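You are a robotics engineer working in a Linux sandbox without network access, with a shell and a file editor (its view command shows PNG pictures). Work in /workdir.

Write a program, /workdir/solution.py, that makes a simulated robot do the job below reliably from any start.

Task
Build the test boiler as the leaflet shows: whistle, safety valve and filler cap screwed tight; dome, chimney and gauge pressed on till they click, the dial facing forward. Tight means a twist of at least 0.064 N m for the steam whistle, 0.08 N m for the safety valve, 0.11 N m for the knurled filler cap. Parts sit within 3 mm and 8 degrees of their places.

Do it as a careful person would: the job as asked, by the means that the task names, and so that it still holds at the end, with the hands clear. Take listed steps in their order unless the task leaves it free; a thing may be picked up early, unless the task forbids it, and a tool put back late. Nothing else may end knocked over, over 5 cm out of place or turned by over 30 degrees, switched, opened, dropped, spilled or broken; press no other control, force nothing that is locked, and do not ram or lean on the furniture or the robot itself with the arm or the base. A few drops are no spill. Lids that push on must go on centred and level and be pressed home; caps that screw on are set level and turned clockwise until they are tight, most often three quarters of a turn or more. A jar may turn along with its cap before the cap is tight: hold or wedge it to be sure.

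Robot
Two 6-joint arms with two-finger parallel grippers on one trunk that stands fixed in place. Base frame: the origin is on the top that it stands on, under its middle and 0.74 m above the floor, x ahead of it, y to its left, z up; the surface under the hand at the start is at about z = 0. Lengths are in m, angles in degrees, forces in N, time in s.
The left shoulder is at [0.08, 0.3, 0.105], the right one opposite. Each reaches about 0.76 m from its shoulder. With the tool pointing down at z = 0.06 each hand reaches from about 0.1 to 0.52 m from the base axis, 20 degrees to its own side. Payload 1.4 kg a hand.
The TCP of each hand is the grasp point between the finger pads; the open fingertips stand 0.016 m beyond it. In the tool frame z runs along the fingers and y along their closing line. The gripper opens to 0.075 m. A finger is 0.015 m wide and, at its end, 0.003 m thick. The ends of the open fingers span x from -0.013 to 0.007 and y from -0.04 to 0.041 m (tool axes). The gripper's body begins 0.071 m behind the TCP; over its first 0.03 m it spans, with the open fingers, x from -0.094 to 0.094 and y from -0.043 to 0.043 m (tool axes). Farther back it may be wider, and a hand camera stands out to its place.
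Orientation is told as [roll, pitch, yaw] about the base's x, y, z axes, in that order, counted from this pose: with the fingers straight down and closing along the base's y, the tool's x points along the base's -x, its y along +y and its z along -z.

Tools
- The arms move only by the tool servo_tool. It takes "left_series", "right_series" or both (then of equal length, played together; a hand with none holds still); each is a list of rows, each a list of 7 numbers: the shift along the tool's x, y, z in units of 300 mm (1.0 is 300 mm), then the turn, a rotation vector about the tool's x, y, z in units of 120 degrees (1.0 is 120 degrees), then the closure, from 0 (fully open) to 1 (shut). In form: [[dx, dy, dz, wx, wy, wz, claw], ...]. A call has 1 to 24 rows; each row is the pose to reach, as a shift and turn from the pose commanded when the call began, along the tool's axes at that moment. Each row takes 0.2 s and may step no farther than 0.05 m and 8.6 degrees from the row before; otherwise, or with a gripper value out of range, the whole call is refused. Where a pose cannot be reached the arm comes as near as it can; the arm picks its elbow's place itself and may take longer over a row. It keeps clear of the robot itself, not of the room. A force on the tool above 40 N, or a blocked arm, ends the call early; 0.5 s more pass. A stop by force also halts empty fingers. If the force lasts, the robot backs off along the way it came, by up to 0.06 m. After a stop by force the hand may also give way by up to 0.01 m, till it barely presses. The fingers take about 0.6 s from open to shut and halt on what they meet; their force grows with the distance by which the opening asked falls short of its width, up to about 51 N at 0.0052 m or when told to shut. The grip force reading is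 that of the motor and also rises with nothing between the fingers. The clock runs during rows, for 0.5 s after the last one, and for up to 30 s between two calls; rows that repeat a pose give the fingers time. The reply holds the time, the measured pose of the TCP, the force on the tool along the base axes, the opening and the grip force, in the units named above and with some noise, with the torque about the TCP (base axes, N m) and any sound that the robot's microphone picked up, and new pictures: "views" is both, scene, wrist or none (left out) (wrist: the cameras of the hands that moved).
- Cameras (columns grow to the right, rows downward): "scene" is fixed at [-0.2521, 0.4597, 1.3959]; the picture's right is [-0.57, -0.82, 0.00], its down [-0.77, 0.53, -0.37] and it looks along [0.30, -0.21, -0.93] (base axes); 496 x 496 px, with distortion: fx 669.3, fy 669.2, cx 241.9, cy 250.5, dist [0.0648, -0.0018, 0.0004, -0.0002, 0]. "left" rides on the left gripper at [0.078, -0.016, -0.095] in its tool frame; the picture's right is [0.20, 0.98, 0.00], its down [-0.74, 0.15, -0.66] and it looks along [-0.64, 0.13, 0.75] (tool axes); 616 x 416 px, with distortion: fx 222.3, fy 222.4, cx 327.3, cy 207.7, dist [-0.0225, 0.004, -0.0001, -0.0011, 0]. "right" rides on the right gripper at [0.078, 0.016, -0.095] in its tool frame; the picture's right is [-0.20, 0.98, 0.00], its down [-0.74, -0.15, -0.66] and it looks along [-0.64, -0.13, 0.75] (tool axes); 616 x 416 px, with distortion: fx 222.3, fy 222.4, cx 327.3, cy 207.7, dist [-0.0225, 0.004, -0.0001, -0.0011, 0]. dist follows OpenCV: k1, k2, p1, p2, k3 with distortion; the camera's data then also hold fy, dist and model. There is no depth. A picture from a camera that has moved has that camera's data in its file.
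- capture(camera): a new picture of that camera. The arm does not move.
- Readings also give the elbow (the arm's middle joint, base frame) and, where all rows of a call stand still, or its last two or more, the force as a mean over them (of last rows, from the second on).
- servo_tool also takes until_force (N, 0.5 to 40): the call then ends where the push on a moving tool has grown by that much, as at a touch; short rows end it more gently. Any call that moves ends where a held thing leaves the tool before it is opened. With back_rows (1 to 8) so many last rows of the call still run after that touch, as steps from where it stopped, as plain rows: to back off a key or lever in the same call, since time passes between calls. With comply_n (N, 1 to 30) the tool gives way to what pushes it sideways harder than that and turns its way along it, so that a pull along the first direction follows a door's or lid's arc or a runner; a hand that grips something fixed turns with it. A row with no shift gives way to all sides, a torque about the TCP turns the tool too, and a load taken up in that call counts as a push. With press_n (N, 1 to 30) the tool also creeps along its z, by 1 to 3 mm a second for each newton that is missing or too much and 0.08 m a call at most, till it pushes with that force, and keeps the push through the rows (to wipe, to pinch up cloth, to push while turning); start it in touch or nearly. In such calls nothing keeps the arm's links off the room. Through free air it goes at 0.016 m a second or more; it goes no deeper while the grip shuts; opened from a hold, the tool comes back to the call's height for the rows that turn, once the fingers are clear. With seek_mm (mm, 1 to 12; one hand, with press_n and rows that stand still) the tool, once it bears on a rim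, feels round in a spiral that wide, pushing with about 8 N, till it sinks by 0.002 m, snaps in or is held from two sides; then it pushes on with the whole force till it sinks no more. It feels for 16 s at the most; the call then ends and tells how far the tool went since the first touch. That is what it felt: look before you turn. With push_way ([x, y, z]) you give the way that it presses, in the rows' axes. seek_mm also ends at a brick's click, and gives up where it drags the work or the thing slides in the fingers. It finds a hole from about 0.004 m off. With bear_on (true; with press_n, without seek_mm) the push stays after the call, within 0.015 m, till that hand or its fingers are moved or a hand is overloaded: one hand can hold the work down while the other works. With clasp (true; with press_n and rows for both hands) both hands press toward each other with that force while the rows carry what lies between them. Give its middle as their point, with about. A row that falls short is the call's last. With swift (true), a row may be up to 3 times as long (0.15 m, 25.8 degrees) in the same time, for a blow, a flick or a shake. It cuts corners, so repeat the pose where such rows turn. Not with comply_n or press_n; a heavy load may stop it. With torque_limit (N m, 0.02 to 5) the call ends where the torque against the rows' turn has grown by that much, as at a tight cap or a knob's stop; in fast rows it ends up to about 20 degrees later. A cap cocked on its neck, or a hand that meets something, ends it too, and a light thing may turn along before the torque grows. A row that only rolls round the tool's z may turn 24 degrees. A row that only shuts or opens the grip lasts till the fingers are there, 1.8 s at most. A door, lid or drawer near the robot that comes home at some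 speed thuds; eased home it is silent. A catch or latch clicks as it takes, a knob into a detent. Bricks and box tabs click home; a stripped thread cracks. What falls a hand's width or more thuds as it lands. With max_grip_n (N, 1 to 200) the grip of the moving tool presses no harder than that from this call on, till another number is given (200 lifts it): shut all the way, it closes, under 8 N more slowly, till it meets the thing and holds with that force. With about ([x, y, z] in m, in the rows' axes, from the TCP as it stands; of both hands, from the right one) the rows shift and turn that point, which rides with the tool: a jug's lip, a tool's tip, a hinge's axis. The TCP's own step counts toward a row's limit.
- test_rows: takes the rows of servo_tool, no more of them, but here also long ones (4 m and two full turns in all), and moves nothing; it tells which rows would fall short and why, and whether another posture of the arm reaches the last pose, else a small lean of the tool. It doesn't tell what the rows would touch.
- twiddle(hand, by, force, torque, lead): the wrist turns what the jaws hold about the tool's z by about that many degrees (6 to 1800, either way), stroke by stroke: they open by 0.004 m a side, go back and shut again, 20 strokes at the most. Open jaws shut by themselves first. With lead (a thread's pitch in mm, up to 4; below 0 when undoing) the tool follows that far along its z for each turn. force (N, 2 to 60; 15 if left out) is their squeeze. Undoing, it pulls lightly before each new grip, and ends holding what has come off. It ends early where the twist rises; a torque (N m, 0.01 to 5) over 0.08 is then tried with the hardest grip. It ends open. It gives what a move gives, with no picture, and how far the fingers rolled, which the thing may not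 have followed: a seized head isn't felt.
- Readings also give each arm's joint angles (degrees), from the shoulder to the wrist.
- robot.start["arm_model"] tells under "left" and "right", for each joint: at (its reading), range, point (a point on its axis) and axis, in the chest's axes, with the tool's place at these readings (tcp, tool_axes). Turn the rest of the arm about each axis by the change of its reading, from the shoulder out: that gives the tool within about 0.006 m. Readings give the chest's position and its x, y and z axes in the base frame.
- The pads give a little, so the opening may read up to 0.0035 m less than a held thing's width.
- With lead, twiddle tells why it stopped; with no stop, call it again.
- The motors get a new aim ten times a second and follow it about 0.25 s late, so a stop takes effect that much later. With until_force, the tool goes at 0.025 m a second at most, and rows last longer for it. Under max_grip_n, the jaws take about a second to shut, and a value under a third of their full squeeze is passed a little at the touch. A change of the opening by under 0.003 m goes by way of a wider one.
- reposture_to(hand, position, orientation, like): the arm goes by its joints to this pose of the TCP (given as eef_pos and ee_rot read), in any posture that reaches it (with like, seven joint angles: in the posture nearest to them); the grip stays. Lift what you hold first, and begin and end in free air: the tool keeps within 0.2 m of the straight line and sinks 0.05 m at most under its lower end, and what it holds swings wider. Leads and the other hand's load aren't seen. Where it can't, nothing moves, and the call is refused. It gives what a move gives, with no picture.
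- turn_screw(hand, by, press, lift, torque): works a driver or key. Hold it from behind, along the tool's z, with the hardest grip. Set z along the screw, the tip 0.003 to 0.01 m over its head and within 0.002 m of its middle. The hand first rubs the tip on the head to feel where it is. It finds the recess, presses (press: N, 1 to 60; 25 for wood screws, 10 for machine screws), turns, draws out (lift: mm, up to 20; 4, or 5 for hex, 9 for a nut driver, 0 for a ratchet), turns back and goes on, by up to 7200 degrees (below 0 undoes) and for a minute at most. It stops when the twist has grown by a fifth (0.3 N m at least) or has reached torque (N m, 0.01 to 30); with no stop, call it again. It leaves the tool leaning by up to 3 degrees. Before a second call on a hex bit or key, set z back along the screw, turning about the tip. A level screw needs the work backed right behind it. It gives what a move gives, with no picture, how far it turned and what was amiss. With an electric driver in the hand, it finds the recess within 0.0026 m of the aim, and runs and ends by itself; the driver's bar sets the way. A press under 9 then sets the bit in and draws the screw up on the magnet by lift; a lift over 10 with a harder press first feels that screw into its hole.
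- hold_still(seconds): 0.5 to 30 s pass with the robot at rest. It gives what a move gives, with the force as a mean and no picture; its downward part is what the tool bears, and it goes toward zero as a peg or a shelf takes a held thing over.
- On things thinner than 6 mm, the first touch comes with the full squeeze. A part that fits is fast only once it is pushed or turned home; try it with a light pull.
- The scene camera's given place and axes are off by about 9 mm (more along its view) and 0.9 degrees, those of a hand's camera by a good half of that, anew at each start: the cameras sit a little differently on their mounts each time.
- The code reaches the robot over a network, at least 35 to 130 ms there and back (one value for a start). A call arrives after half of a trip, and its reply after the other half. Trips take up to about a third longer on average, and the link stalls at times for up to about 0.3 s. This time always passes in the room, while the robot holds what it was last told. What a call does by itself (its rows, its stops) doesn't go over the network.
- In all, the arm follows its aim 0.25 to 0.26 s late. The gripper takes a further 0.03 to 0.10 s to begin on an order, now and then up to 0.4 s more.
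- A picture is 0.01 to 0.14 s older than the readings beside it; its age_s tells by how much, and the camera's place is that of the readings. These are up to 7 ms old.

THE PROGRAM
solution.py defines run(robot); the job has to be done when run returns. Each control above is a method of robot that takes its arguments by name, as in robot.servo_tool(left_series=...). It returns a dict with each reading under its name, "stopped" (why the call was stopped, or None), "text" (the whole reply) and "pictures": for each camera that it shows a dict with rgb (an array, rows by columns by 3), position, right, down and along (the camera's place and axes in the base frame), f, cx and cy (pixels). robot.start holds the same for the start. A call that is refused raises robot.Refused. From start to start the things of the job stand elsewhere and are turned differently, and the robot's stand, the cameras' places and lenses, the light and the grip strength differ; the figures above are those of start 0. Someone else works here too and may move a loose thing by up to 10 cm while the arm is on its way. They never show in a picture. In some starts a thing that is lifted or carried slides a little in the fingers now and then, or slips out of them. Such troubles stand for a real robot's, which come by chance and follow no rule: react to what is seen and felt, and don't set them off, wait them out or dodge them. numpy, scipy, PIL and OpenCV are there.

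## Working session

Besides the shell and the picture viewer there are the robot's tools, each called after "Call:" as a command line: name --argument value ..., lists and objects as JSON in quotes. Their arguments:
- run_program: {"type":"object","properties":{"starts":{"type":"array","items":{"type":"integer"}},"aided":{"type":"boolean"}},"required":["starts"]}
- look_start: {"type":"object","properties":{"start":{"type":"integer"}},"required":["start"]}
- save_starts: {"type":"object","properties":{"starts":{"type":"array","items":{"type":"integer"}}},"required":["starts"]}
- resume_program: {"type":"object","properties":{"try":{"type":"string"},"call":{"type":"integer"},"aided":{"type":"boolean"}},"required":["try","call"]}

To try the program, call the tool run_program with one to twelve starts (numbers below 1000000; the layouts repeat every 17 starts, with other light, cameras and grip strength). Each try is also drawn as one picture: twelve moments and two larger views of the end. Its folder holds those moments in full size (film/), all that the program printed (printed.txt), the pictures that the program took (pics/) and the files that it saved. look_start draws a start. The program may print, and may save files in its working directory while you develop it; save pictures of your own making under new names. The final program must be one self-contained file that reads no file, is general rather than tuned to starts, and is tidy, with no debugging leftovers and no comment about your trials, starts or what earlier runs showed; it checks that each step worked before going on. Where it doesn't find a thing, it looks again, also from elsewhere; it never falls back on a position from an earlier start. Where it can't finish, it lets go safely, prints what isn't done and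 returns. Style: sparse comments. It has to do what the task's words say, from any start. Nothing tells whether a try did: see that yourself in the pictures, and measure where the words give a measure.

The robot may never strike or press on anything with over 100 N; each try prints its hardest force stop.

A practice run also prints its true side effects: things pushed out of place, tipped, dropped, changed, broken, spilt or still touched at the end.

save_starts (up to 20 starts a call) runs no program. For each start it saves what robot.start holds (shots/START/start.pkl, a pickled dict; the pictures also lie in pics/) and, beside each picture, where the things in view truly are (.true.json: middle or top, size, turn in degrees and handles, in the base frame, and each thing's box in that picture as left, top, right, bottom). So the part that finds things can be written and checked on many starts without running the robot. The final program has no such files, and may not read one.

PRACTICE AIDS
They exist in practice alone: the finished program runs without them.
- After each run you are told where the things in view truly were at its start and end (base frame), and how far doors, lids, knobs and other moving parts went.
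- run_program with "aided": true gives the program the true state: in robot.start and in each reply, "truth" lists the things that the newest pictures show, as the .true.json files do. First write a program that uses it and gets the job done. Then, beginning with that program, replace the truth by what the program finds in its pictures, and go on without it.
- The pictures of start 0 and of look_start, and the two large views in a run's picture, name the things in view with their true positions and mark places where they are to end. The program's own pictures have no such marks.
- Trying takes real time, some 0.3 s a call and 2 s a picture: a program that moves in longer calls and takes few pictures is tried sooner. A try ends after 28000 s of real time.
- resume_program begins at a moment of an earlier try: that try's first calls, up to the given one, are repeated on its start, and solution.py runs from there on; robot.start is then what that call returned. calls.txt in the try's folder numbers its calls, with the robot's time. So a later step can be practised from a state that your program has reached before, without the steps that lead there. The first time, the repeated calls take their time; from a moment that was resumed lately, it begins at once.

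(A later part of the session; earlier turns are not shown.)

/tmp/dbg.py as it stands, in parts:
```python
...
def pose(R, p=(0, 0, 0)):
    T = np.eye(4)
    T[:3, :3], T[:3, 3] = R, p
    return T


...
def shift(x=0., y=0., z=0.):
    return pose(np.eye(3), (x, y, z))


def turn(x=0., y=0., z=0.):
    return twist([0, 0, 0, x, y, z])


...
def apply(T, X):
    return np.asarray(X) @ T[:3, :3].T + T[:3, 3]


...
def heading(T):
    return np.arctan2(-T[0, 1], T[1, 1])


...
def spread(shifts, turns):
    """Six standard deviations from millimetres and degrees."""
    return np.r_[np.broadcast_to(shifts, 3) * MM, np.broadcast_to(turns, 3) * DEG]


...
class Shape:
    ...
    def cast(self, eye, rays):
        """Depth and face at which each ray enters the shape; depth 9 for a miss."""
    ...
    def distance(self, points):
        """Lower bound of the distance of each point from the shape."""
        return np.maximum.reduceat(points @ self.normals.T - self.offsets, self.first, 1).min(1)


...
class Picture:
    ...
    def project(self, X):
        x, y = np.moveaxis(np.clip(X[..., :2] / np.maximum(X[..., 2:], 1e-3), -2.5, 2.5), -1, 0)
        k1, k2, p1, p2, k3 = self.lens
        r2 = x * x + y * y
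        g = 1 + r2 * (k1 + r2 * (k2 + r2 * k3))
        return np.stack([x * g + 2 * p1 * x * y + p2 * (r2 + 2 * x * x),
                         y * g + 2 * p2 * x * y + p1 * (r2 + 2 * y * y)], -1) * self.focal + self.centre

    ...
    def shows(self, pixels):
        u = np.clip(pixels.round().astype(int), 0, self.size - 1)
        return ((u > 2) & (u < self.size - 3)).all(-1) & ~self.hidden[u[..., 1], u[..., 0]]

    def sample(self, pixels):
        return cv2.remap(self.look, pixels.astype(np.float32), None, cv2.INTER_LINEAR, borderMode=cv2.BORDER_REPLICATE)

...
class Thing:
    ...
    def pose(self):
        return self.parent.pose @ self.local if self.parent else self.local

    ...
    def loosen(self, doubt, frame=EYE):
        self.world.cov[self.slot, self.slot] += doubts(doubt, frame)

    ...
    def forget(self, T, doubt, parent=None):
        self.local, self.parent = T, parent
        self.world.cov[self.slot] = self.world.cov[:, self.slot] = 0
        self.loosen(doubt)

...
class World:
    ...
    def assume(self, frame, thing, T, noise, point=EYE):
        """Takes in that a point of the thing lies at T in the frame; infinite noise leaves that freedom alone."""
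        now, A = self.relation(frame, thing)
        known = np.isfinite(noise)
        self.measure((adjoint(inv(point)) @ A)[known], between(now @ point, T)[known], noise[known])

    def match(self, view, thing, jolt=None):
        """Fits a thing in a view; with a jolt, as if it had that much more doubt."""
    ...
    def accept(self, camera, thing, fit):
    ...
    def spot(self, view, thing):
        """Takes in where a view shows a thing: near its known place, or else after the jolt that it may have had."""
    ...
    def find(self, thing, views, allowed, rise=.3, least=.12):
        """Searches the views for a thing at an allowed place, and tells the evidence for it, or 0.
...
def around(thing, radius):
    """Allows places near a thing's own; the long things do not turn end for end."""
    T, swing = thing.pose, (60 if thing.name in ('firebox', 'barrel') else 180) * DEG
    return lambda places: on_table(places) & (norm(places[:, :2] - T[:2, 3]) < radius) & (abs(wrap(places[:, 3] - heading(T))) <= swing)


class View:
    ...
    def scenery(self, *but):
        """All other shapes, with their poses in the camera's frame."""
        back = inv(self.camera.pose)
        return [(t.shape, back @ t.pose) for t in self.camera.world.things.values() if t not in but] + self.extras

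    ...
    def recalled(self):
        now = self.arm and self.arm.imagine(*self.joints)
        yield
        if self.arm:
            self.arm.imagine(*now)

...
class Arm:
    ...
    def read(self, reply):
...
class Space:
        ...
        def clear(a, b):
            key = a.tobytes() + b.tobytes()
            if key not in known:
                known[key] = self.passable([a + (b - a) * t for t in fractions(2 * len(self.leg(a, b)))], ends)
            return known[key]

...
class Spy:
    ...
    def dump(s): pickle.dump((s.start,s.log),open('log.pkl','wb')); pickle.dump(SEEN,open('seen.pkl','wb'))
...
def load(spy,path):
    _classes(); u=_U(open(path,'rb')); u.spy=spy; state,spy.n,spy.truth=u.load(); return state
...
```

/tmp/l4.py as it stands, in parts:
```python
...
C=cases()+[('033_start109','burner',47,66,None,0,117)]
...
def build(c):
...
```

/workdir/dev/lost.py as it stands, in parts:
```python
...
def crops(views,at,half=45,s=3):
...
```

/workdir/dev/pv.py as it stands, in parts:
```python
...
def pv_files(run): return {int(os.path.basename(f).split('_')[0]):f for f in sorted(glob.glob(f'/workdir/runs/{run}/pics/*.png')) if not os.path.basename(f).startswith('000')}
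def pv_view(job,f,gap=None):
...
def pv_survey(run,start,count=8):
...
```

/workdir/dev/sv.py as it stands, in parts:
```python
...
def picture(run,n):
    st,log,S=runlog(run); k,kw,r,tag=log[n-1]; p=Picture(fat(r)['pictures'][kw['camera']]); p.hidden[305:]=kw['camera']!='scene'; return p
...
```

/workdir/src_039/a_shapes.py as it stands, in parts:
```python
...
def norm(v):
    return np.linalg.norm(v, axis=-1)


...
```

```bash
cd /workdir && ls dev /tmp/*.py /tmp/*.pk* 2>/dev/null | tr '\n' ' '; echo; cat dev/lost.py; echo -----; cat dev/lost_eval.py; echo -----; cat dev/lost_build.py; echo ----; cat dev/pv.py; echo ----; cat dev/drops.py
```

```text
/tmp/D.pkl /tmp/T109.pkl /tmp/V.pkl /tmp/a.py /tmp/b.py /tmp/c.py /tmp/cand_0.pkl /tmp/cand_1.pkl /tmp/cand_10.pkl /tmp/cand_11.pkl /tmp/cand_12.pkl /tmp/cand_13.pkl /tmp/cand_14.pkl /tmp/cand_15.pkl /tmp/cand_16.pkl /tmp/cand_17.pkl /tmp/cand_18.pkl /tmp/cand_19.pkl /tmp/cand_2.pkl /tmp/cand_20.pkl /tmp/cand_21.pkl /tmp/cand_22.pkl /tmp/cand_23.pkl /tmp/cand_24.pkl /tmp/cand_3.pkl /tmp/cand_4.pkl /tmp/cand_5.pkl /tmp/cand_6.pkl /tmp/cand_7.pkl /tmp/cand_8.pkl /tmp/cand_9.pkl /tmp/d.py /tmp/d1.py /tmp/d2.py /tmp/d3.py /tmp/d4.py /tmp/dbg.py /tmp/e.py /tmp/e1.py /tmp/e2.py /tmp/e3.py /tmp/e4.py /tmp/e5.py /tmp/fitA.pkl /tmp/fitA0.pkl /tmp/fitA1.pkl /tmp/fitB.pkl /tmp/g.py /tmp/g1.py /tmp/g2.py /tmp/g3.py /tmp/g4.py /tmp/g5.py /tmp/h.py /tmp/l1.py /tmp/l2.py /tmp/l3.py /tmp/l4.py /tmp/l5.py /tmp/l6.py /tmp/l7.py /tmp/l8.py /tmp/l9.py /tmp/lines.pkl /tmp/log.pkl /tmp/m.py /tmp/m1.py /tmp/m2.py /tmp/own.pkl /tmp/p195.py /tmp/p199.py /tmp/r1.py /tmp/seen.pkl /tmp/t.py /tmp/t1.py /tmp/t2.py /tmp/v.pkl /tmp/v1.py /tmp/v2.py /tmp/v3.py /tmp/views.pkl  dev: an.py b1.py b2.py b3.py ba1.py ba2.py base0.py br_fit.pkl ck.py d.sh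 det.py drops.py dry.py e1.py e2.py e3.py e4.py ed.py ends.py err0.pkl f1.py f109.py f109b.py f2.py f3.py f4.py f5.py f6.py f7.py f8.py f9.py fb_fit.pkl fing_fit.pkl fitlib.py g1.py g2.py g3.py g4.py g5.py harness.py inhand.py k1.py layouts.pkl lint.py lost.py lost_build.py lost_eval.py mont.py off.py own.py parts_fit.pkl plans.py play.py plot.py pv.py r1.py r2.py reach.py rp.py rp2.py rplan.py sfit.py shorts.py st_62.pkl st_63.pkl st_64.pkl st_65.pkl st_66.pkl st_67.pkl st_68.pkl st_69.pkl st_70.pkl st_71.pkl st_73.pkl st_75.pkl surv.py sv.py t1.py t2.py t3.py t4.py t5.py t6.py t7.py t8.py t9.py tight.py vis0.py x1.py x10.py x11.py x12.py x13.py x2.py x3.py x4.py x5.py x6.py x7.py x8.py x9.py xlib.py 
exec(open('/workdir/dev/sv.py').read())
import glob,os
def cases(prefix='034'):
    out=[]
    for d in sorted(glob.glob(f'/workdir/runs/{prefix}_*')):
        L=open(d+'/dbg.txt').read().split('\n'); n0=None
        for l in L:
            m=re.match(r'checkpoint (\w+)_dropped call (\d+)',l)
            if m: name,n0=m[1],int(m[2])
            m=re.match(r'n(\d+) .* FOUND (\w+) .*TRUE \[(.*?)\] yaw (\S+) tilt (\d+)',l)
            if m and n0: out.append((os.path.basename(d),name,n0,int(m[1]),np.array(m[3].split(),float)*MM,float(m[4]),int(m[5]))); n0=None
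    return out
def setting(run,name,n0,n1):
    st,log,S=runlog(run); spy=Spy(Fake(st)); job,_=load(spy,f'/workdir/runs/{run}/{name}_dropped.ck'); w=job.world; views=[]; last={}; r0=None
    for n,(k,kw,r,tag) in enumerate(log,1):
        if k=='servo_tool': r0=r
        if k=='capture' and n0<n<=n1:
            arm=job.arms[kw['camera']=='right']; arm.read(r0); pic=picture(run,n)
            shoulder, elbow, _ = arm.chain.rods(arm.q)[1]
            upright = Rotation.align_vectors([elbow - shoulder], [(0, 0, 1)])[0].as_matrix()
            pic.hide_grey(UPPER_ARM, inv(arm.camera.pose) @ pose(upright, shoulder))
            arm.view=View(arm.camera,pic,[(arm.fingers(),inv(arm.camera.local))]); arm.view.n=n; views.append(arm.view)
            if len(views)>1: w.spot(views[-1],job.works[0])
    return job,views
def crops(views,at,half=45,s=3):
    out=[]
    for v in views:
        with v.recalled(): X=apply(inv(v.camera.pose),at)
        u=v.picture.project(X).round().astype(int); im=np.pad(v.picture.rgb[...,::-1]//(1+v.picture.hidden[...,None]).astype(np.uint8),((300,300),(300,300),(0,0)))
        if X[2]<.02 or not(-30<u[0]<646 and -30<u[1]<335): out.append(np.zeros((2*half*s,2*half*s,3),np.uint8)); continue
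        out.append(cv2.resize(im[u[1]+300-half:u[1]+300+half,u[0]+300-half:u[0]+300+half],None,fx=s,fy=s,interpolation=cv2.INTER_CUBIC))
    return out
-----
__name__='x'; exec(open('/tmp/l4.py').read())
for i in map(int,sys.argv[1:]):
    c=C[i]; job,new,old=build(c); w=job.world; th=job.things[c[1]]; th.jolt=None; th.ground='tray'; th.lost=True; w.backdrops=old
    true=c[4] if c[4] is not None else np.array([.154,.027,.02]); t=time.time(); LINES.clear(); m=min(len(new),4)
    ok=w.find(th,new[:m],around(th,.12+.025*max(m,3)),4,0.); ev=lambda l:float(l.split('ev ')[1].split()[0]); ls=sorted(LINES,key=ev)[::-1]
    far=[l for l in ls if norm(np.array(re.search(r'\[(.*?)\]',l)[1].split(),float)*MM-true)>.03]
    print(i,c[0][-3:],c[1],'n%d'%m,ok and 'off %.0f tilt %.0f'%(norm((th.middle-true)[:2])/MM,np.arccos(th.pose[2,2])/DEG),'true tilt',c[6],'ev',ls and ev(ls[0]),'far',far and ev(far[0]),'%.0fs'%(time.time()-t),flush=True)
-----
exec(open('/workdir/dev/lost.py').read())
C=cases()+[('033_start109','burner',47,66,None,0,117)]
def olds(run):
    st,log,S=runlog(run); rb=Spy(Fake(st)); out=[]
    n1=int(re.search(r'n(\d+) \S+ \S+ \S+ F\[.*?\] (DROPTEST|PLAN)',open(f'/workdir/runs/{run}/dbg.txt').read())[1])
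    return n1
def build(c):
    run,name,n0,n1=c[:4]; st,log,S=runlog(run); spy=Spy(Fake(st))
    job,_=load(spy,f'/workdir/runs/{run}/'+('surveyed' if run[:3]=='033' else name+'_dropped')+'.ck'); w=job.world; new,old=[],[]; ns=olds(run)
    for t in w.things.values(): t.shape=SHAPES[t.name]
    for n,(k,kw,r,tag) in enumerate(log,1):
        if k=='servo_tool': r0=r
        if k=='capture' and (n0<n<=n1 or n<ns):
            arm=job.arms[kw['camera']=='right']; arm.read(r0); pic=picture(run,n)
            shoulder, elbow, _ = arm.chain.rods(arm.q)[1]
            pic.hide_grey(UPPER_ARM, inv(arm.camera.pose) @ pose(Rotation.align_vectors([elbow - shoulder], [(0, 0, 1)])[0].as_matrix(), shoulder))
            v=arm.view=View(arm.camera,pic,[(arm.fingers(),inv(arm.camera.local))]); v.n=n
            if n<ns: v.picture=pic.without([(SHAPES[k],inv(arm.camera.pose)@T) for k,T in job.homes.items()]+v.extras); old.append(v)
            else:
                new.append(v)
                if len(new)>1: w.spot(v,job.works[0])
    return job,new,old
def measure(w,view,th):
    fit=w.match(view,th); return fit,(fit.merit,fit.shown,tint(view.picture,th.shape,fit.T,view.scenery(th)) if fit.count else 0,fit.count)
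def candidates(c,m):
    job,new,old=build(c); w=job.world; th=job.things[c[1]]; th.jolt=None; th.ground='tray'; th.lost=True; views=new[:m]; place=th.pose[:3,3]
    allowed=around(th,.3); before=w.snapshot(); th.forget(shift(9),np.zeros(6))
    lies=[Lie(th)]+[Lie(th,r) for r in ROLLS[th.name]]; leads=w.leads(th,lies,views,allowed); tried=[]; out=[]
    for rate,lie,lead,seen,T in leads:
        if sum(l is lie for l,_ in tried)>=4 or any(l is lie and alike(lie,T,o) for l,o in tried): continue
        tried.append((lie,T))
        for yaw in (0,np.pi) if lie.period>np.pi else (0,):
            w.restore(before); S=seen@turn(z=yaw)@lie.T; rec=[]; tilt=10 if lie.fallen else .1
            for view in [lead]+[v for v in views if v is not lead]:
                with view.recalled():
                    if view is lead:
                        th.forget(view.camera.pose@S,np.zeros(6)); th.loosen(spread((200,200,4),(tilt,tilt,90 if lie.period else 3)),lie.pivot)
                        w.assume(view.camera,th,S@lie.pivot,spread((4,4,ANY),(ANY,ANY,6)),lie.pivot)
                    fit,x=measure(w,view,th); rec.append((views.index(view),)+x)
                    if fit.good and fit.merit>.2: w.accept(view.camera,th,fit)
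                    elif view is lead: break
            else:
                o=[]
                for view in old:
                    with view.recalled(): o.append(measure(w,view,th)[1])
                out.append(dict(rate=rate,rank=sum(l is lie for l,_ in tried),lie=round(untwist(lie.T)[3]/DEG) if lie.fallen else None,T=th.pose,mid=th.middle,new=rec,old=o,overlap=w.overlap(th),d=norm((th.middle-place)[:2])))
    return out
if __name__=='__main__':
  k=int(sys.argv[1])
  for i,c in enumerate(C):
    if i%2==k:
        t=time.time(); pickle.dump((c,candidates(c,4)),open(f'/tmp/cand_{i}.pkl','wb')); print(i,c[:2],round(time.time()-t),flush=True)
----
# replay of a final-build run from its pictures alone
exec(open('/workdir/dev/sv.py').read())
import glob,os,json
def pv_job(start):
    st=pickle.load(open(f'/workdir/shots/{start}/start.pkl','rb')); job=Job(Spy(Fake(st)))
    for a in job.arms: a.mount=inv(a.chain.forward(a.q)[0])@Picture(st['pictures'][a.name]).given
    return job
def pv_files(run): return {int(os.path.basename(f).split('_')[0]):f for f in sorted(glob.glob(f'/workdir/runs/{run}/pics/*.png')) if not os.path.basename(f).startswith('000')}
def pv_view(job,f,gap=None):
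    a=job.arms['right' in os.path.basename(f)]; shot=json.load(open(f[:-4]+'.json')); shot['rgb']=cv2.imread(f)[...,::-1].copy()
    pic=Picture(shot,LAST_ROW); T=pic.given@inv(a.mount); q=a.posture(T,-20*DEG)
    q=a.chain.inverse(T,a.q if q is None else q,-20*DEG)
    a.imagine(q,np.clip((q-a.q)/BACKLASH,-1,1)*.5); a.aim=q.copy(); job.working=a
    if gap is None:
        def sc(g):
            o=Outline(pic,Shape(finger_solids(g)),inv(a.camera.local)); return o.rate(o.pixels[None],np.arange(len(o)),1.)[0]
        gap=max((75,72,48,54,30,39,32,21,12),key=sc)*MM
    a.gap=gap; shoulder,elbow,_=a.chain.rods(a.q)[1]
    pic.hide_grey(UPPER_ARM,inv(a.camera.pose)@pose(Rotation.align_vectors([elbow-shoulder],[(0,0,1)])[0].as_matrix(),shoulder))
    a.view=View(a.camera,pic,[(a.fingers(),inv(a.camera.local))]); a.view.n=int(os.path.basename(f).split('_')[0]); return a.view
def pv_survey(run,start,count=8):
    path=f'/workdir/runs/{run}/pv.ck'; job=pv_job(start)
    if os.path.exists(path): return load(job.robot,path)[0]
    F=pv_files(run); V=[pv_view(job,F[n],.075) for n in sorted(F)[:count]]; w=job.world
    for name in SOUGHT:
        t=Thing(w,name,shift(9),np.zeros(6),ground='table' if name in('firebox','leaflet') else 'tray')
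        ev=w.find(t,V,on_table,least=CONVINCING*(name=='leaflet')); print(name,'%.2f'%ev,whereabouts(t),flush=True)
    job.works,w.backdrops=[job.things['firebox']],[v.backdrop() for v in V]; job.homes={n:level(t.pose) for n,t in job.things.items()}
    save(job.robot,(job,None),path[:-3]); return job
----

# ---- dev: open the fingers on purpose during a carry, then exercise the recovery
ARMED={}
_ga=Spy.__getattr__
def _dropping(s,k):
    f=_ga(s,k)
    if k!='servo_tool': return f
    def call(**kw):
        arm=ARMED.get('arm')
        if arm is None or not arm.load or not arm.load.steady: return f(**kw)
        key=arm.name+'_series'; rows=kw[key]
        if ARMED['rows']>=len(rows): ARMED['rows']-=len(rows); return f(**kw)
        n=min(ARMED['rows'],20); ARMED.clear(); claw=max(0.,1-(arm.held+.012)/FULL_GAP)
        rows=(rows+rows[-1:]*3)[:n+3]; rows=rows[:n]+[r[:6]+[claw] for r in rows[n:]]
        f(**{key:rows}); r=dict(f(**{key:[[0.]*6+[claw]]*2})); r['stopped']='the held thing left the tool'; return r
    return call
Spy.__getattr__=_dropping
def told(rb,name):
    t=rb.truth[name]; return '%s yaw %s tilt %s z %s'%((np.array(t['centre'])/MM).round().astype(int),t['yaw'],t['tilt'],t['foot_top_z'])
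_run=run
def run(robot):
    if abs(np.array([robot.start['left_eef_pos'],robot.start['right_eef_pos']])-[[0.4008, 0.2921, 0.1246], [0.0673, -0.5704, 0.1197]]).max()<.0004: return _run(robot)
    robot=Spy(robot); job=Job(robot); job.survey(); rng=np.random.default_rng(int(abs(job.arms[0].camera.local[0,3])*1e9))
    parts=[PARTS[k] for k in (0,int(rng.integers(2,8)),1)]
    for part in parts:
        thing=job.things[part.name]
        try:
            plan=part.foot and choose(job.arms,part,thing.pose,job.works[0].pose@part.seat) or choose(job.arms,part,thing.pose,thing.pose); job.step=Step(job,part,plan,None); arm=plan.arm
            ARMED.update(arm=arm,rows=int(rng.integers(12,22))); dbg(arm,'DROPTEST',part.name,ARMED['rows'])
            try:
                job.step.fetch()
                for reach in (.2,.25,.3,.35):
                    q=arm.posture(arm.stance(bearing(arm,job.works[0].pose),reach,.17,15*DEG))
                    if q is not None and Space(arm,arm.gap,arm.load).end(q)[1]>.02: job.travel(arm,q); break
                ARMED['rows']=0; arm.send([arm.aim]*3)
            except Slipped: job.drop()
            job.leave(arm); save(robot,(job,None),part.name+'_dropped')
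            try: job.recover()
            finally: dbg(arm,'FOUND',part.name,'lost' if thing.lost else whereabouts(thing),'TRUE',told(robot,part.name)); print(LINES[-1])
            for k in range(6):
                if not thing.fallen: break
                try:
                    job.step=s=job.plan(part); a=thing.pose@s.grasp; g=s.stopover@s.grasp
                    dbg(s,'RIGHT',part.name,'lean %d>%d roll %d'%(np.arccos(-a[2,2])/DEG,np.arccos(-g[2,2])/DEG,np.arctan2(s.stopover[2,1],s.stopover[2,2])/DEG))
                    s.carry_out()
                except Trouble as trouble:
                    print(trouble); dbg(job.working,'TROUBLE',trouble)
                    if isinstance(trouble,Slipped): job.drop()
                    job.recover()
                dbg(job.working,'NOW',part.name,whereabouts(thing),'TRUE',told(robot,part.name)); print(LINES[-1])
        except Exception as e:
            print('FAILED',part.name,repr(e)); dbg(None,'FAILED',part.name,repr(e),__import__('traceback').format_exc()[-400:] if not isinstance(e,(Trouble,Hopeless)) else '')
            ARMED.clear(); arm=job.working
            if arm.load: job.drop()
            thing.forget(shift(*robot.truth[part.name]['centre'][:2],.004),spread(1,1)); thing.lost=False
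        flush()
    job.finish(); robot.dump(); flush()
```

```bash
cd /workdir && grep -n "def look" -A32 src/d_arm.py | head -90; grep -n "COLOURS\|STUFFS" src/a_shapes.py; grep -n "def rolled" -A14 src/a_shapes.py; grep -n "burner" -A6 src/a_shapes.py | head -30
```

```text
341:    def look(self, *things):
342-        """Takes a picture and fits these things in it, the largest first."""
343-        reply = self.robot.capture(camera=self.name)
344-        self.listen(reply)
345-        picture = Picture(reply['pictures'][self.name], LAST_ROW)
346-        shoulder, elbow, _ = self.chain.rods(self.q)[1]
347-        upright = Rotation.align_vectors([elbow - shoulder], [(0, 0, 1)])[0].as_matrix()
348-        picture.hide_grey(UPPER_ARM, inv(self.camera.pose) @ pose(upright, shoulder))
349-        self.view = View(self.camera, picture, [(self.fingers(), inv(self.camera.local))])
350-        return [self.world.spot(self.view, thing) for thing in things]
351-
352-    def orient(self, thing):
353-        """Finds which way a fitting's hexagon faces in the last picture."""
354-        start, yaws, scores = thing.local, np.arange(6) * 10 * DEG, []
355-        for yaw in yaws:
356-            thing.local = start @ turn(z=yaw)
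357-            scores.append(self.world.match(self.view, thing).score)
358-        thing.local = start
359-        thing.spin(np.angle(np.exp(6j * yaws) @ scores) / 6)
360-        dbg(self, 'orient', np.array(scores), vec(between(start, thing.local))[5])  #DBG
361-
362-    def stance(self, bearing, reach, height, lean=0., roll=0.):
363-        """A tool pose over the table, told from the arm's foot; with lean the fingers point outward."""
364-        place = shift(*self.chain.points[0, :2]) @ turn(z=bearing) @ shift(reach, 0, height)
365-        return place @ turn(y=-lean) @ turn(z=roll) @ DOWN
366-
367-
147:        self.stuff = np.repeat([STUFFS.index(s[0]) for s in solids], sizes)
176:STUFFS = list(LOOKS)
177:COLOURS = np.array(list(LOOKS.values()))
261:def rolled(name, roll):
262-    """The shape of a thing that lies rolled by this angle about its x, and the thing's pose in that shape's frame."""
263-    points = apply(turn(x=roll * DEG), SHAPES[name].points)
264-    T = shift(*(points.min(0) + points.max(0))[:2] / -2, -points[:, 2].min()) @ turn(x=roll * DEG)
265-    solids = [solid for solid in SOLIDS[name] if np.ptp(solid[1], axis=0).max() > 2]
266-    return Shape([(stuff, *(apply(T, ring * MM) / MM for ring in rings)) for stuff, *rings in solids]), T
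267-
268-
1:"""Builds the test boiler: burner, barrel, three screwed and three pressed fittings.
2-
3-Known shapes are fitted to the edges in the hand cameras' pictures. One Kalman filter holds the places of all
4-things together with the errors of the arms, and the joints' friction is fed forward for fine moves.
5-"""
6-import copy
7-import heapq
--
243:    burner=[box('brass', (-27, 27), (-15, 15), (0, 15.3)), box('white', (-25.5, 25.5), (-13.3, 13.3), (15.3, 16)),
244-            box('gloss', (-26.8, 26.8), (-14.8, 14.8), (-.02, 0)),
245-            *(cone('black', .7, (16, 16.02), (5 * i, 5 * j - 7.5), sides=8) for i in range(-4, 5) for j in range(4))],
246-    whistle=[nut(13.8, 10), cone('brass', 2.9, (10, 14.4), sides=12), cone('steel', 6, (14.4, 35.3)),
247-             cone('steel', (6, 2.95), (35.3, 38.6))],
248-    valve=[nut(15.7, 9.5), cone('brass', 6.9, (9.5, 15.4)), cone('black', 4.5, (15.4, 27), sides=12),
249-           cone('red', 6.9, (27, 31.3))],
```

```bash
cd /workdir && export OMP_NUM_THREADS=1 && sed -n 165,178p src/a_shapes.py; cat > /tmp/s1.py <<'E'
import pickle,numpy as np
from numpy.linalg import norm
def wrap(a,p): return (a+p/2)%p-p/2
D=[pickle.load(open(f'/tmp/cand_{i}.pkl','rb')) for i in range(25)]
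def score(c,f,un=.15):
    ev=sum(s*f(m,t) for _,m,s,t,n in c['new']); sh=sum(s for _,m,s,t,n in c['new'])
    e=[(.1,.3)]+[(max(m,0),s) for m,s,t,n in c['old']]; m,w=np.transpose(e)
    tilt=np.arccos(c['T'][2,2].clip(-1,1)); gap=-c['overlap']
    mis=1 if gap<-.006 else np.average(m,weights=w)+.05*(tilt>.12)+un*min(abs(wrap(tilt,np.pi/2))/np.radians(20),1)*(gap>.003)
    return ev-sh*mis
F=dict(old=lambda m,t:np.clip(m,0,1.8*t)+.5*t-.4,
 a=lambda m,t:np.clip(m,0,1.8*t)+.5*min(t,1.5*m)-.4,
 b=lambda m,t:np.clip(m,0,1.8*t)+.5*min(t,2*m)-.4,
 c=lambda m,t:np.clip(m,0,1.8*t)*(1+.7*t)-.36,
 d=lambda m,t:np.clip(m,0,1.8*t)*(1+1.*t)-.42)
for i,(c,cs) in enumerate(D):
    true=c[4] if c[4] is not None else np.array([.154,.027,.02]); row='%2d %s %-7s t%3d '%(i,c[0][-3:],c[1],c[6])
    ok=np.array([norm((x['mid']-true)[:2])<.02 for x in cs])
    for k,f in F.items():
        s=np.array([score(x,f) for x in cs]); row+=' | %s %5.2f %5.2f'%(k,s[ok].max() if ok.any() else -9,s[~ok].max() if (~ok).any() else -9)
    print(row)
print(D[0][1][0]['overlap'],D[0][1][0]['new'])
E
python3 /tmp/s1.py
```

```text
        return depth, face

    def distance(self, points):
        """Lower bound of the distance of each point from the shape."""
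        return np.maximum.reduceat(points @ self.normals.T - self.offsets, self.first, 1).min(1)


# Brightness, redness and yellowness of each material.
LOOKS = dict(black=(.75, 0, 0), wood=(1.15, .45, .1), table=(1.65, .17, .22), tray=(1.75, .02, .05),
             copper=(1.3, .55, .3), brass=(1.45, .2, .55), steel=(1.5, .02, .03), red=(1.2, 1., .05),
             white=(1.9, .02, .04), gloss=(1.65, .12, .36), finger=(.9, .03, .03))
STUFFS = list(LOOKS)
COLOURS = np.array(list(LOOKS.values()))

 0 102 burner  t180  | old  0.27  0.29 | a -0.08  0.23 | b  0.00  0.25 | c -0.10  0.18 | d -0.16  0.24
 1 102 valve   t 92  | old  0.39 -9.00 | a  0.39 -9.00 | b  0.39 -9.00 | c  0.34 -9.00 | d  0.29 -9.00
 2 102 cap     t  0  | old  0.42 -9.00 | a  0.42 -9.00 | b  0.42 -9.00 | c  0.34 -9.00 | d  0.35 -9.00
 3 102 gauge   t 92  | old  0.32 -0.23 | a  0.32 -0.23 | b  0.32 -0.23 | c  0.13 -0.32 | d  0.06 -0.44
 4 103 burner  t  0  | old  0.69  0.11 | a  0.62  0.11 | b  0.69  0.11 | c  0.53  0.03 | d  0.62 -0.01
 5 103 cap     t180  | old  0.54 -9.00 | a  0.54 -9.00 | b  0.54 -9.00 | c  0.53 -9.00 | d  0.55 -9.00
 6 103 valve   t 92  | old  0.45 -0.51 | a  0.45 -0.51 | b  0.45 -0.51 | c  0.46 -0.59 | d  0.44 -0.68
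 7 103 dome    t  0  | old  0.73 -0.84 | a  0.73 -0.84 | b  0.73 -0.84 | c  0.72 -0.81 | d  0.76 -0.92
 8 106 cap     t  0  | old  0.63 -9.00 | a  0.63 -9.00 | b  0.63 -9.00 | c  0.62 -9.00 | d  0.63 -9.00
 9 106 valve   t  0  | old  0.48  0.28 | a  0.48  0.22 | b  0.48  0.28 | c  0.42  0.11 | d  0.51  0.16
10 106 burner  t  0  | old  0.41 -0.13 | a  0.12 -0.23 | b  0.26 -0.18 | c  0.06 -0.25 | d  0.05 -0.29
11 106 dome    t 93  | old  0.00 -0.67 | a  0.00 -0.67 | b  0.00 -0.67 | c -0.05 -0.68 | d -0.08 -0.78
12 112 dome    t  0  | old  0.62 -9.00 | a  0.62 -9.00 | b  0.62 -9.00 | c  0.59 -9.00 | d  0.64 -9.00
13 112 cap     t  0  | old  0.45 -9.00 | a  0.45 -9.00 | b  0.45 -9.00 | c  0.36 -9.00 | d  0.31 -9.00
14 112 valve   t  0  | old  0.66  0.54 | a  0.66  0.54 | b  0.66  0.54 | c  0.62  0.48 | d  0.64  0.57
15 112 gauge   t  0  | old  0.67 -0.21 | a  0.67 -0.40 | b  0.67 -0.36 | c  0.63 -0.51 | d  0.66 -0.66
16 114 burner  t  0  | old  0.86  0.04 | a  0.83  0.04 | b  0.86  0.04 | c  0.71 -0.07 | d  0.83 -0.12
17 114 gauge   t  0  | old  0.69 -0.14 | a  0.69 -0.16 | b  0.69 -0.14 | c  0.72 -0.30 | d  0.78 -0.37
18 114 whistle t 92  | old  0.87  0.25 | a  0.87 -0.06 | b  0.87  0.09 | c  0.78 -0.11 | d  0.90 -0.09
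19 114 dome    t  0  | old  0.05 -9.00 | a  0.05 -9.00 | b  0.05 -9.00 | c  0.10 -9.00 | d  0.16 -9.00
20 117 chimney t 91  | old  0.86  0.26 | a  0.81 -0.07 | b  0.86  0.07 | c  0.74 -0.12 | d  0.88 -0.11
21 117 gauge   t 73  | old -0.44 -0.42 | a -0.62 -0.47 | b -0.55 -0.47 | c -0.76 -0.50 | d -0.87 -0.54
22 117 cap     t 85  | old  0.26  0.18 | a  0.26  0.18 | b  0.26  0.18 | c  0.07  0.13 | d  0.04  0.12
23 117 burner  t180  | old -0.50 -0.34 | a -0.87 -0.48 | b -0.75 -0.47 | c -1.00 -0.52 | d -1.12 -0.65
24 109 burner  t117  | old  1.17 -0.35 | a  1.17 -0.46 | b  1.17 -0.39 | c  1.01 -0.63 | d  1.10 -0.75
-0.02817286443138778 [(1, np.float64(0.5277821332549043), 1, np.float64(0.8484212794459265), 190), (0, np.float64(0.3612313217131768), np.float64(0.35074626865671643), np.float64(0.12469452002719315), 47)]
```

```bash
cd /workdir && export OMP_NUM_THREADS=1 && cat > /tmp/s2.py <<'E'
__name__='x'; exec(open('/tmp/l4.py').read())
rows=[]
for i in (0,23,10):
    c=C[i]; job,new,old=build(c); print(i,c[0],c[4],c[5],c[6],len(new))
    r=crops(new[:6],c[4],50,2); r+= [np.zeros_like(r[0])]*(6-len(r)); rows.append(np.hstack(r))
    cs=pickle.load(open(f'/tmp/cand_{i}.pkl','rb'))[1]
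    near=sorted([x for x in cs if norm((x['mid']-c[4])[:2])<.03],key=lambda x:-sum(s*m for _,m,s,t,n in x['new']))[:4]
    for x in near: print('  ',x['lie'],(x['mid']/MM).round(),'tilt %d'%(np.arccos(x['T'][2,2])/DEG),[(v,round(float(m),2),round(float(s),1),round(float(t),2)) for v,m,s,t,n in x['new']],'old',[round(float(m),2) for m,s,t,n in x['old'] if s],'gap %.0f'%(-x['overlap']/MM))
exec(open('/workdir/dev/pv.py').read())
run='040_start195'; job=pv_survey(run,195); F=pv_files(run); V=[pv_view(job,F[n]) for n in sorted(F) if 60<n<=84][:6]
rows.append(np.hstack(crops(V,np.array([.104,.448,.015]),50,2)))
cv2.imwrite('/workdir/v/a.png',np.vstack(rows))
E
python3 /tmp/s2.py
```

```text
0 034_start102 [0.12 0.46 0.01] -98.0 180 2
   180 [105. 471.  13.] tilt 178 [(1, 0.43, 1.0, 0.25), (0, 0.3, 1.0, 0.14)] old [0.0, 0.0] gap 42
   150 [107. 470.  17.] tilt 177 [(1, 0.37, 1.0, 0.25), (0, 0.33, 1.0, 0.14)] old [0.0, 0.0] gap 41
   150 [110. 470.  16.] tilt 178 [(1, 0.39, 1.0, 0.25), (0, 0.29, 1.0, 0.14)] old [-0.01, 0.02] gap 41
   0 [110. 466.  20.] tilt 6 [(1, 0.27, 1.0, 0.7), (0, 0.2, 1.0, 0.77)] old [0.0, 0.01] gap 37
23 034_start117 [0.02 0.07 0.01] -140.0 180 11
   180 [27. 69. 15.] tilt 176 [(3, 0.26, 1.0, 0.54), (0, 0.0, 0.7, 0.5), (1, 0.23, 1.0, 0.38), (2, 0.19, 1.0, 0.53)] old [] gap 60
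   180 [31. 70. 15.] tilt 177 [(3, 0.25, 1.0, 0.54), (0, 0.0, 0.5, 0.55), (1, 0.23, 1.0, 0.38), (2, 0.17, 1.0, 0.53)] old [] gap 60
   150 [42. 62. 31.] tilt 166 [(3, 0.23, 1.0, 0.56), (0, 0.0, 0.8, 0.55), (1, 0.21, 1.0, 0.43), (2, 0.07, 1.0, 0.52)] old [] gap 53
10 034_start106 [0.11 0.55 0.01] 78.0 0 2
   150 [122. 550.  20.] tilt 172 [(1, 0.39, 1.0, 0.25), (0, 0.46, 1.0, 0.24)] old [0.0, 0.03] gap 44
   180 [122. 559.  12.] tilt 172 [(0, 0.42, 1.0, 0.27), (1, 0.4, 1.0, 0.27)] old [0.0, 0.01] gap 44
   150 [112. 552.  24.] tilt 166 [(1, 0.27, 1.0, 0.27), (0, 0.35, 1.0, 0.28)] old [0.0, 0.14] gap 42
   180 [103. 547.  12.] tilt 171 [(0, 0.32, 1.0, 0.32), (1, 0.29, 1.0, 0.32)] old [0.0, 0.0] gap 49
```

View /workdir/v/a.png

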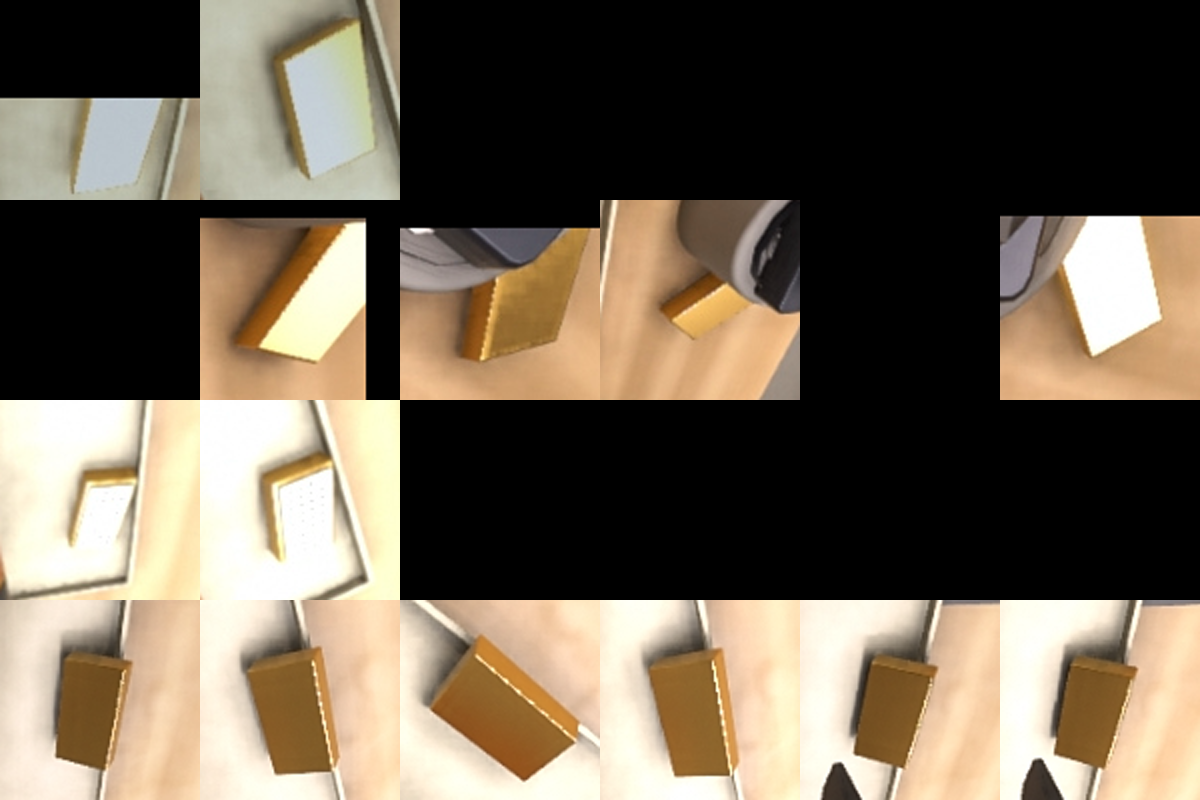

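```bash
cd /workdir && export OMP_NUM_THREADS=1 && cat > /tmp/s3.py <<'E'
__name__='x'; exec(open('/tmp/l4.py').read())
_src=open('/workdir/dev/pv.py').read().replace("exec(open('/workdir/dev/sv.py').read())",''); exec(_src)
REC=[]
def pix(picture, shape, T, others):
    rim = picture.project(apply(T, shape.points[::5]))
    pixels = np.stack(np.meshgrid(*np.linspace(rim.min(0), rim.max(0), 24).T), -1).reshape(-1, 2)
    rays = picture.rays(pixels)
    depth, face = shape.cast(inv(T)[:3, 3], rays @ T[:3, :3])
    seen = (depth < 9) & picture.shows(pixels)
    for other, at in others: seen &= other.cast(inv(at)[:3, 3], rays @ at[:3, :3])[0] > depth
    return picture.sample(pixels[None])[0][seen].astype(np.float16), shape.stuff[face][seen].astype(np.int8)
def follow_up(self, thing, lie, lead, seen, views, rise):
    tilt=10 if lie.fallen else .1; rec=[]
    for view in [lead] + [view for view in views if view is not lead]:
        with view.recalled():
            if view is lead:
                thing.forget(view.camera.pose @ seen, np.zeros(6))
                thing.loosen(spread((200, 200, rise), (tilt, tilt, 90 if lie.period else 3)), lie.pivot)
                self.assume(view.camera, thing, seen @ lie.pivot, spread((4, 4, ANY), (ANY, ANY, 6)), lie.pivot)
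            fit = self.match(view, thing)
            if fit.shown: rec.append((fit.merit,fit.shown,pix(view.picture,thing.shape,fit.T,view.scenery(thing))))
            if fit.good and fit.merit>.18: self.accept(view.camera, thing, fit)
            elif view is lead: return -1.
    points = apply(thing.pose, thing.hull.points[::3])
    gap = min(other.hull.distance(apply(inv(other.pose), points)).min() for other in self.things.values() if other is not thing and not other.lost)
    old=[]
    for view in self.backdrops:
        with view.recalled(): fit=self.match(view,thing)
        old.append((max(fit.merit,0),fit.shown))
    REC.append(dict(new=rec,old=old,gap=gap,T=thing.pose,mid=thing.middle,fallen=thing.fallen)); return -1.
World.follow_up=follow_up
for i in sys.argv[1:]:
    t=time.time(); REC.clear()
    if i=='195':
        run='040_start195'; job=pv_survey(run,195); w=job.world; F=pv_files(run); th=job.things['burner']
        for n in (45,48,50):
            v=pv_view(job,F[n]); [w.spot(v,x) for x in (job.things['barrel'],th)]
        th.lost=True; th.forget(shift(*th.pose[:2,3])@turn(z=heading(th.pose)),ASTRAY); new=[pv_view(job,F[n]) for n in (62,65,69)]
        c=(run,'burner',0,0,np.array([.104,.448,.015]),0,160)
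    else:
        c=C[int(i)]; job,new,old=build(c); w=job.world; th=job.things[c[1]]; th.jolt=None; th.ground='tray'; th.lost=True; w.backdrops=old
        for x in w.things.values(): x.hull=HULLS[x.name]
    m=min(len(new),4); w.find(th,new[:m],around(th,.12+.025*max(m,3)),4,0.)
    pickle.dump((c,REC),open(f'/tmp/rec_{i}.pkl','wb')); print(i,len(REC),'%.0fs'%(time.time()-t),flush=True)
E
(timeout 560 python3 /tmp/s3.py 195 0 10 24 3 9 11 14 19 > /tmp/o1.txt 2>&1 &) ; timeout 560 python3 /tmp/s3.py 4 16 23 18 20 22 1 2 13 > /tmp/o2.txt 2>&1; sleep 5; cat /tmp/o1.txt /tmp/o2.txt | tail -30
```

```text
195 60 88s
0 31 48s
10 34 51s
24 46 92s
4 47 66s
16 33 41s
23 49 85s
18 31 17s
20 16 15s
22 44 26s
1 23 17s
2 26 10s
13 25 24s
```

```bash
cd /workdir && export OMP_NUM_THREADS=1 && sleep 45; cat > /tmp/s4.py <<'E'
import pickle,glob,numpy as np
from numpy.linalg import norm
def wrap(a,p): return (a+p/2)%p-p/2
LOOKS = dict(black=(.75, 0, 0), wood=(1.15, .45, .1), table=(1.65, .17, .22), tray=(1.75, .02, .05),
             copper=(1.3, .55, .3), brass=(1.45, .2, .55), steel=(1.5, .02, .03), red=(1.2, 1., .05),
             white=(1.9, .02, .04), gloss=(1.65, .12, .36), finger=(.9, .03, .03))
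S=list(LOOKS); COL=np.array(list(LOOKS.values())); G=S.index('gloss'); B=S.index('brass')
D={f.split('_')[1][:-4]:pickle.load(open(f,'rb')) for f in sorted(glob.glob('/tmp/rec_*.pkl'))}
def sim(l,c,tol): return np.exp(-.5*norm((l-c)/tol,axis=-1)**2)
def t_old(p):
    l,s=p; k=s!=G; return (sim(l[k].astype(float),COL[s[k]],[1,.2,.2]).sum()+4)/(k.sum()+10)
def t_new(p,tol=.3):
    l,s=p; l=l.astype(float); s2=np.where(s==G,B,s); T=np.where((s2==B)[:,None],[1,tol,.2],[1,.2,.2]); x=sim(l,COL[s2],T)
    k=(s!=G)|(x>.4); return (x[k].sum()+4)/(k.sum()+10)
def score(c,f,tt,un,fal=.05):
    ev=sum(s*f(m,tt(p)) for m,s,p in c['new']); sh=sum(s for m,s,p in c['new'])
    m,w=np.transpose([(.1,.3)]+c['old']); tilt=np.arccos(c['T'][2,2].clip(-1,1)); gap=c['gap']
    return ev-sh*(1 if gap<-.006 else np.average(m,weights=w)+fal*c['fallen']+un*min(abs(wrap(tilt,np.pi/2))/np.radians(20),1)*(gap>.003))
fo=lambda m,t:np.clip(m,0,1.8*t)+.5*t-.4
fb=lambda m,t:np.clip(m,0,1.8*t)+.5*min(t,2*m)-.4
fc=lambda m,t:np.clip(m,0,1.8*t)+.5*min(t,3*m-.2)-.4
F=dict(old=(fo,t_old,.15),n=(fo,t_new,.15),nb=(fb,t_new,.1),nc=(fc,t_new,.1))
if __name__=='__main__':
  for i,(c,cs) in D.items():
    true=c[4] if c[4] is not None else np.array([.154,.027,.02]); row='%3s %-7s t%3d '%(i,c[1],c[6])
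    tilt=np.array([np.degrees(np.arccos(x['T'][2,2])) for x in cs])
    near=np.array([norm((x['mid']-true)[:2])<.025 for x in cs]); ok=near&(abs(tilt-c[6])<30)
    for k,f in F.items():
        s=np.array([score(x,*f) for x in cs]); g=lambda k:s[k].max() if k.any() else -9
        row+=' | %s %5.2f %5.2f %5.2f'%(k,g(ok),g(near&~ok),g(~near))
    print(row)
E
python3 /tmp/s4.py
```

```text
  0 burner  t180  | old  0.07  0.26 -0.07 | n  0.07  0.27 -0.04 | nb  0.08  0.04 -0.04 | nc  0.08  0.08 -0.04
  1 valve   t 92  | old  0.40 -0.45 -0.23 | n  0.42 -0.44 -0.21 | nb  0.43 -0.44 -0.21 | nc  0.43 -0.44 -0.21
 10 burner  t  0  | old  0.40  0.14 -0.17 | n  0.41  0.15 -0.17 | nb  0.26  0.19 -0.17 | nc  0.33  0.19 -0.17
 13 cap     t  0  | old  0.45 -0.05  0.00 | n  0.48 -0.01  0.00 | nb  0.48  0.06  0.00 | nc  0.48  0.06  0.00
 16 burner  t  0  | old  0.85  0.18 -0.07 | n  0.85  0.19 -0.07 | nb  0.85  0.22 -0.07 | nc  0.85  0.22 -0.07
 18 whistle t 92  | old  0.86  0.11  0.26 | n  0.87  0.11  0.27 | nb  0.87 -0.06  0.27 | nc  0.87 -0.06  0.27
195 burner  t160  | old  0.06  0.04  0.20 | n  0.26  0.09  0.20 | nb  0.41  0.14 -0.05 | nc  0.41  0.14 -0.05
  2 cap     t  0  | old  0.41  0.01 -0.29 | n  0.42  0.01 -0.29 | nb  0.42  0.03 -0.29 | nc  0.42  0.03 -0.29
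 20 chimney t 91  | old  0.84 -9.00 -9.00 | n  0.84 -9.00 -9.00 | nb  0.86 -9.00 -9.00 | nc  0.86 -9.00 -9.00
 22 cap     t 85  | old  0.25  0.11  0.18 | n  0.40  0.25  0.28 | nb  0.40  0.21  0.28 | nc  0.40  0.23  0.28
 23 burner  t180  | old -0.82 -1.54 -0.01 | n -0.58 -1.49 -0.01 | nb -0.73 -1.63 -0.33 | nc -0.79 -1.82 -0.33
 24 burner  t117  | old  0.72 -0.39  0.08 | n  1.13 -0.35  0.08 | nb  1.13 -0.39 -0.33 | nc  1.13 -0.47 -0.34
  3 gauge   t 92  | old  0.32 -9.00 -0.56 | n  0.34 -9.00 -0.52 | nb  0.34 -9.00 -0.52 | nc  0.34 -9.00 -0.52
  4 burner  t  0  | old  0.68  0.12  0.32 | n  0.69  0.13  0.32 | nb  0.69  0.15  0.12 | nc  0.69  0.15  0.12
  9 valve   t  0  | old  0.39  0.27 -0.60 | n  0.40  0.27 -0.55 | nb  0.48  0.37 -0.53 | nc  0.48  0.37 -0.53
```

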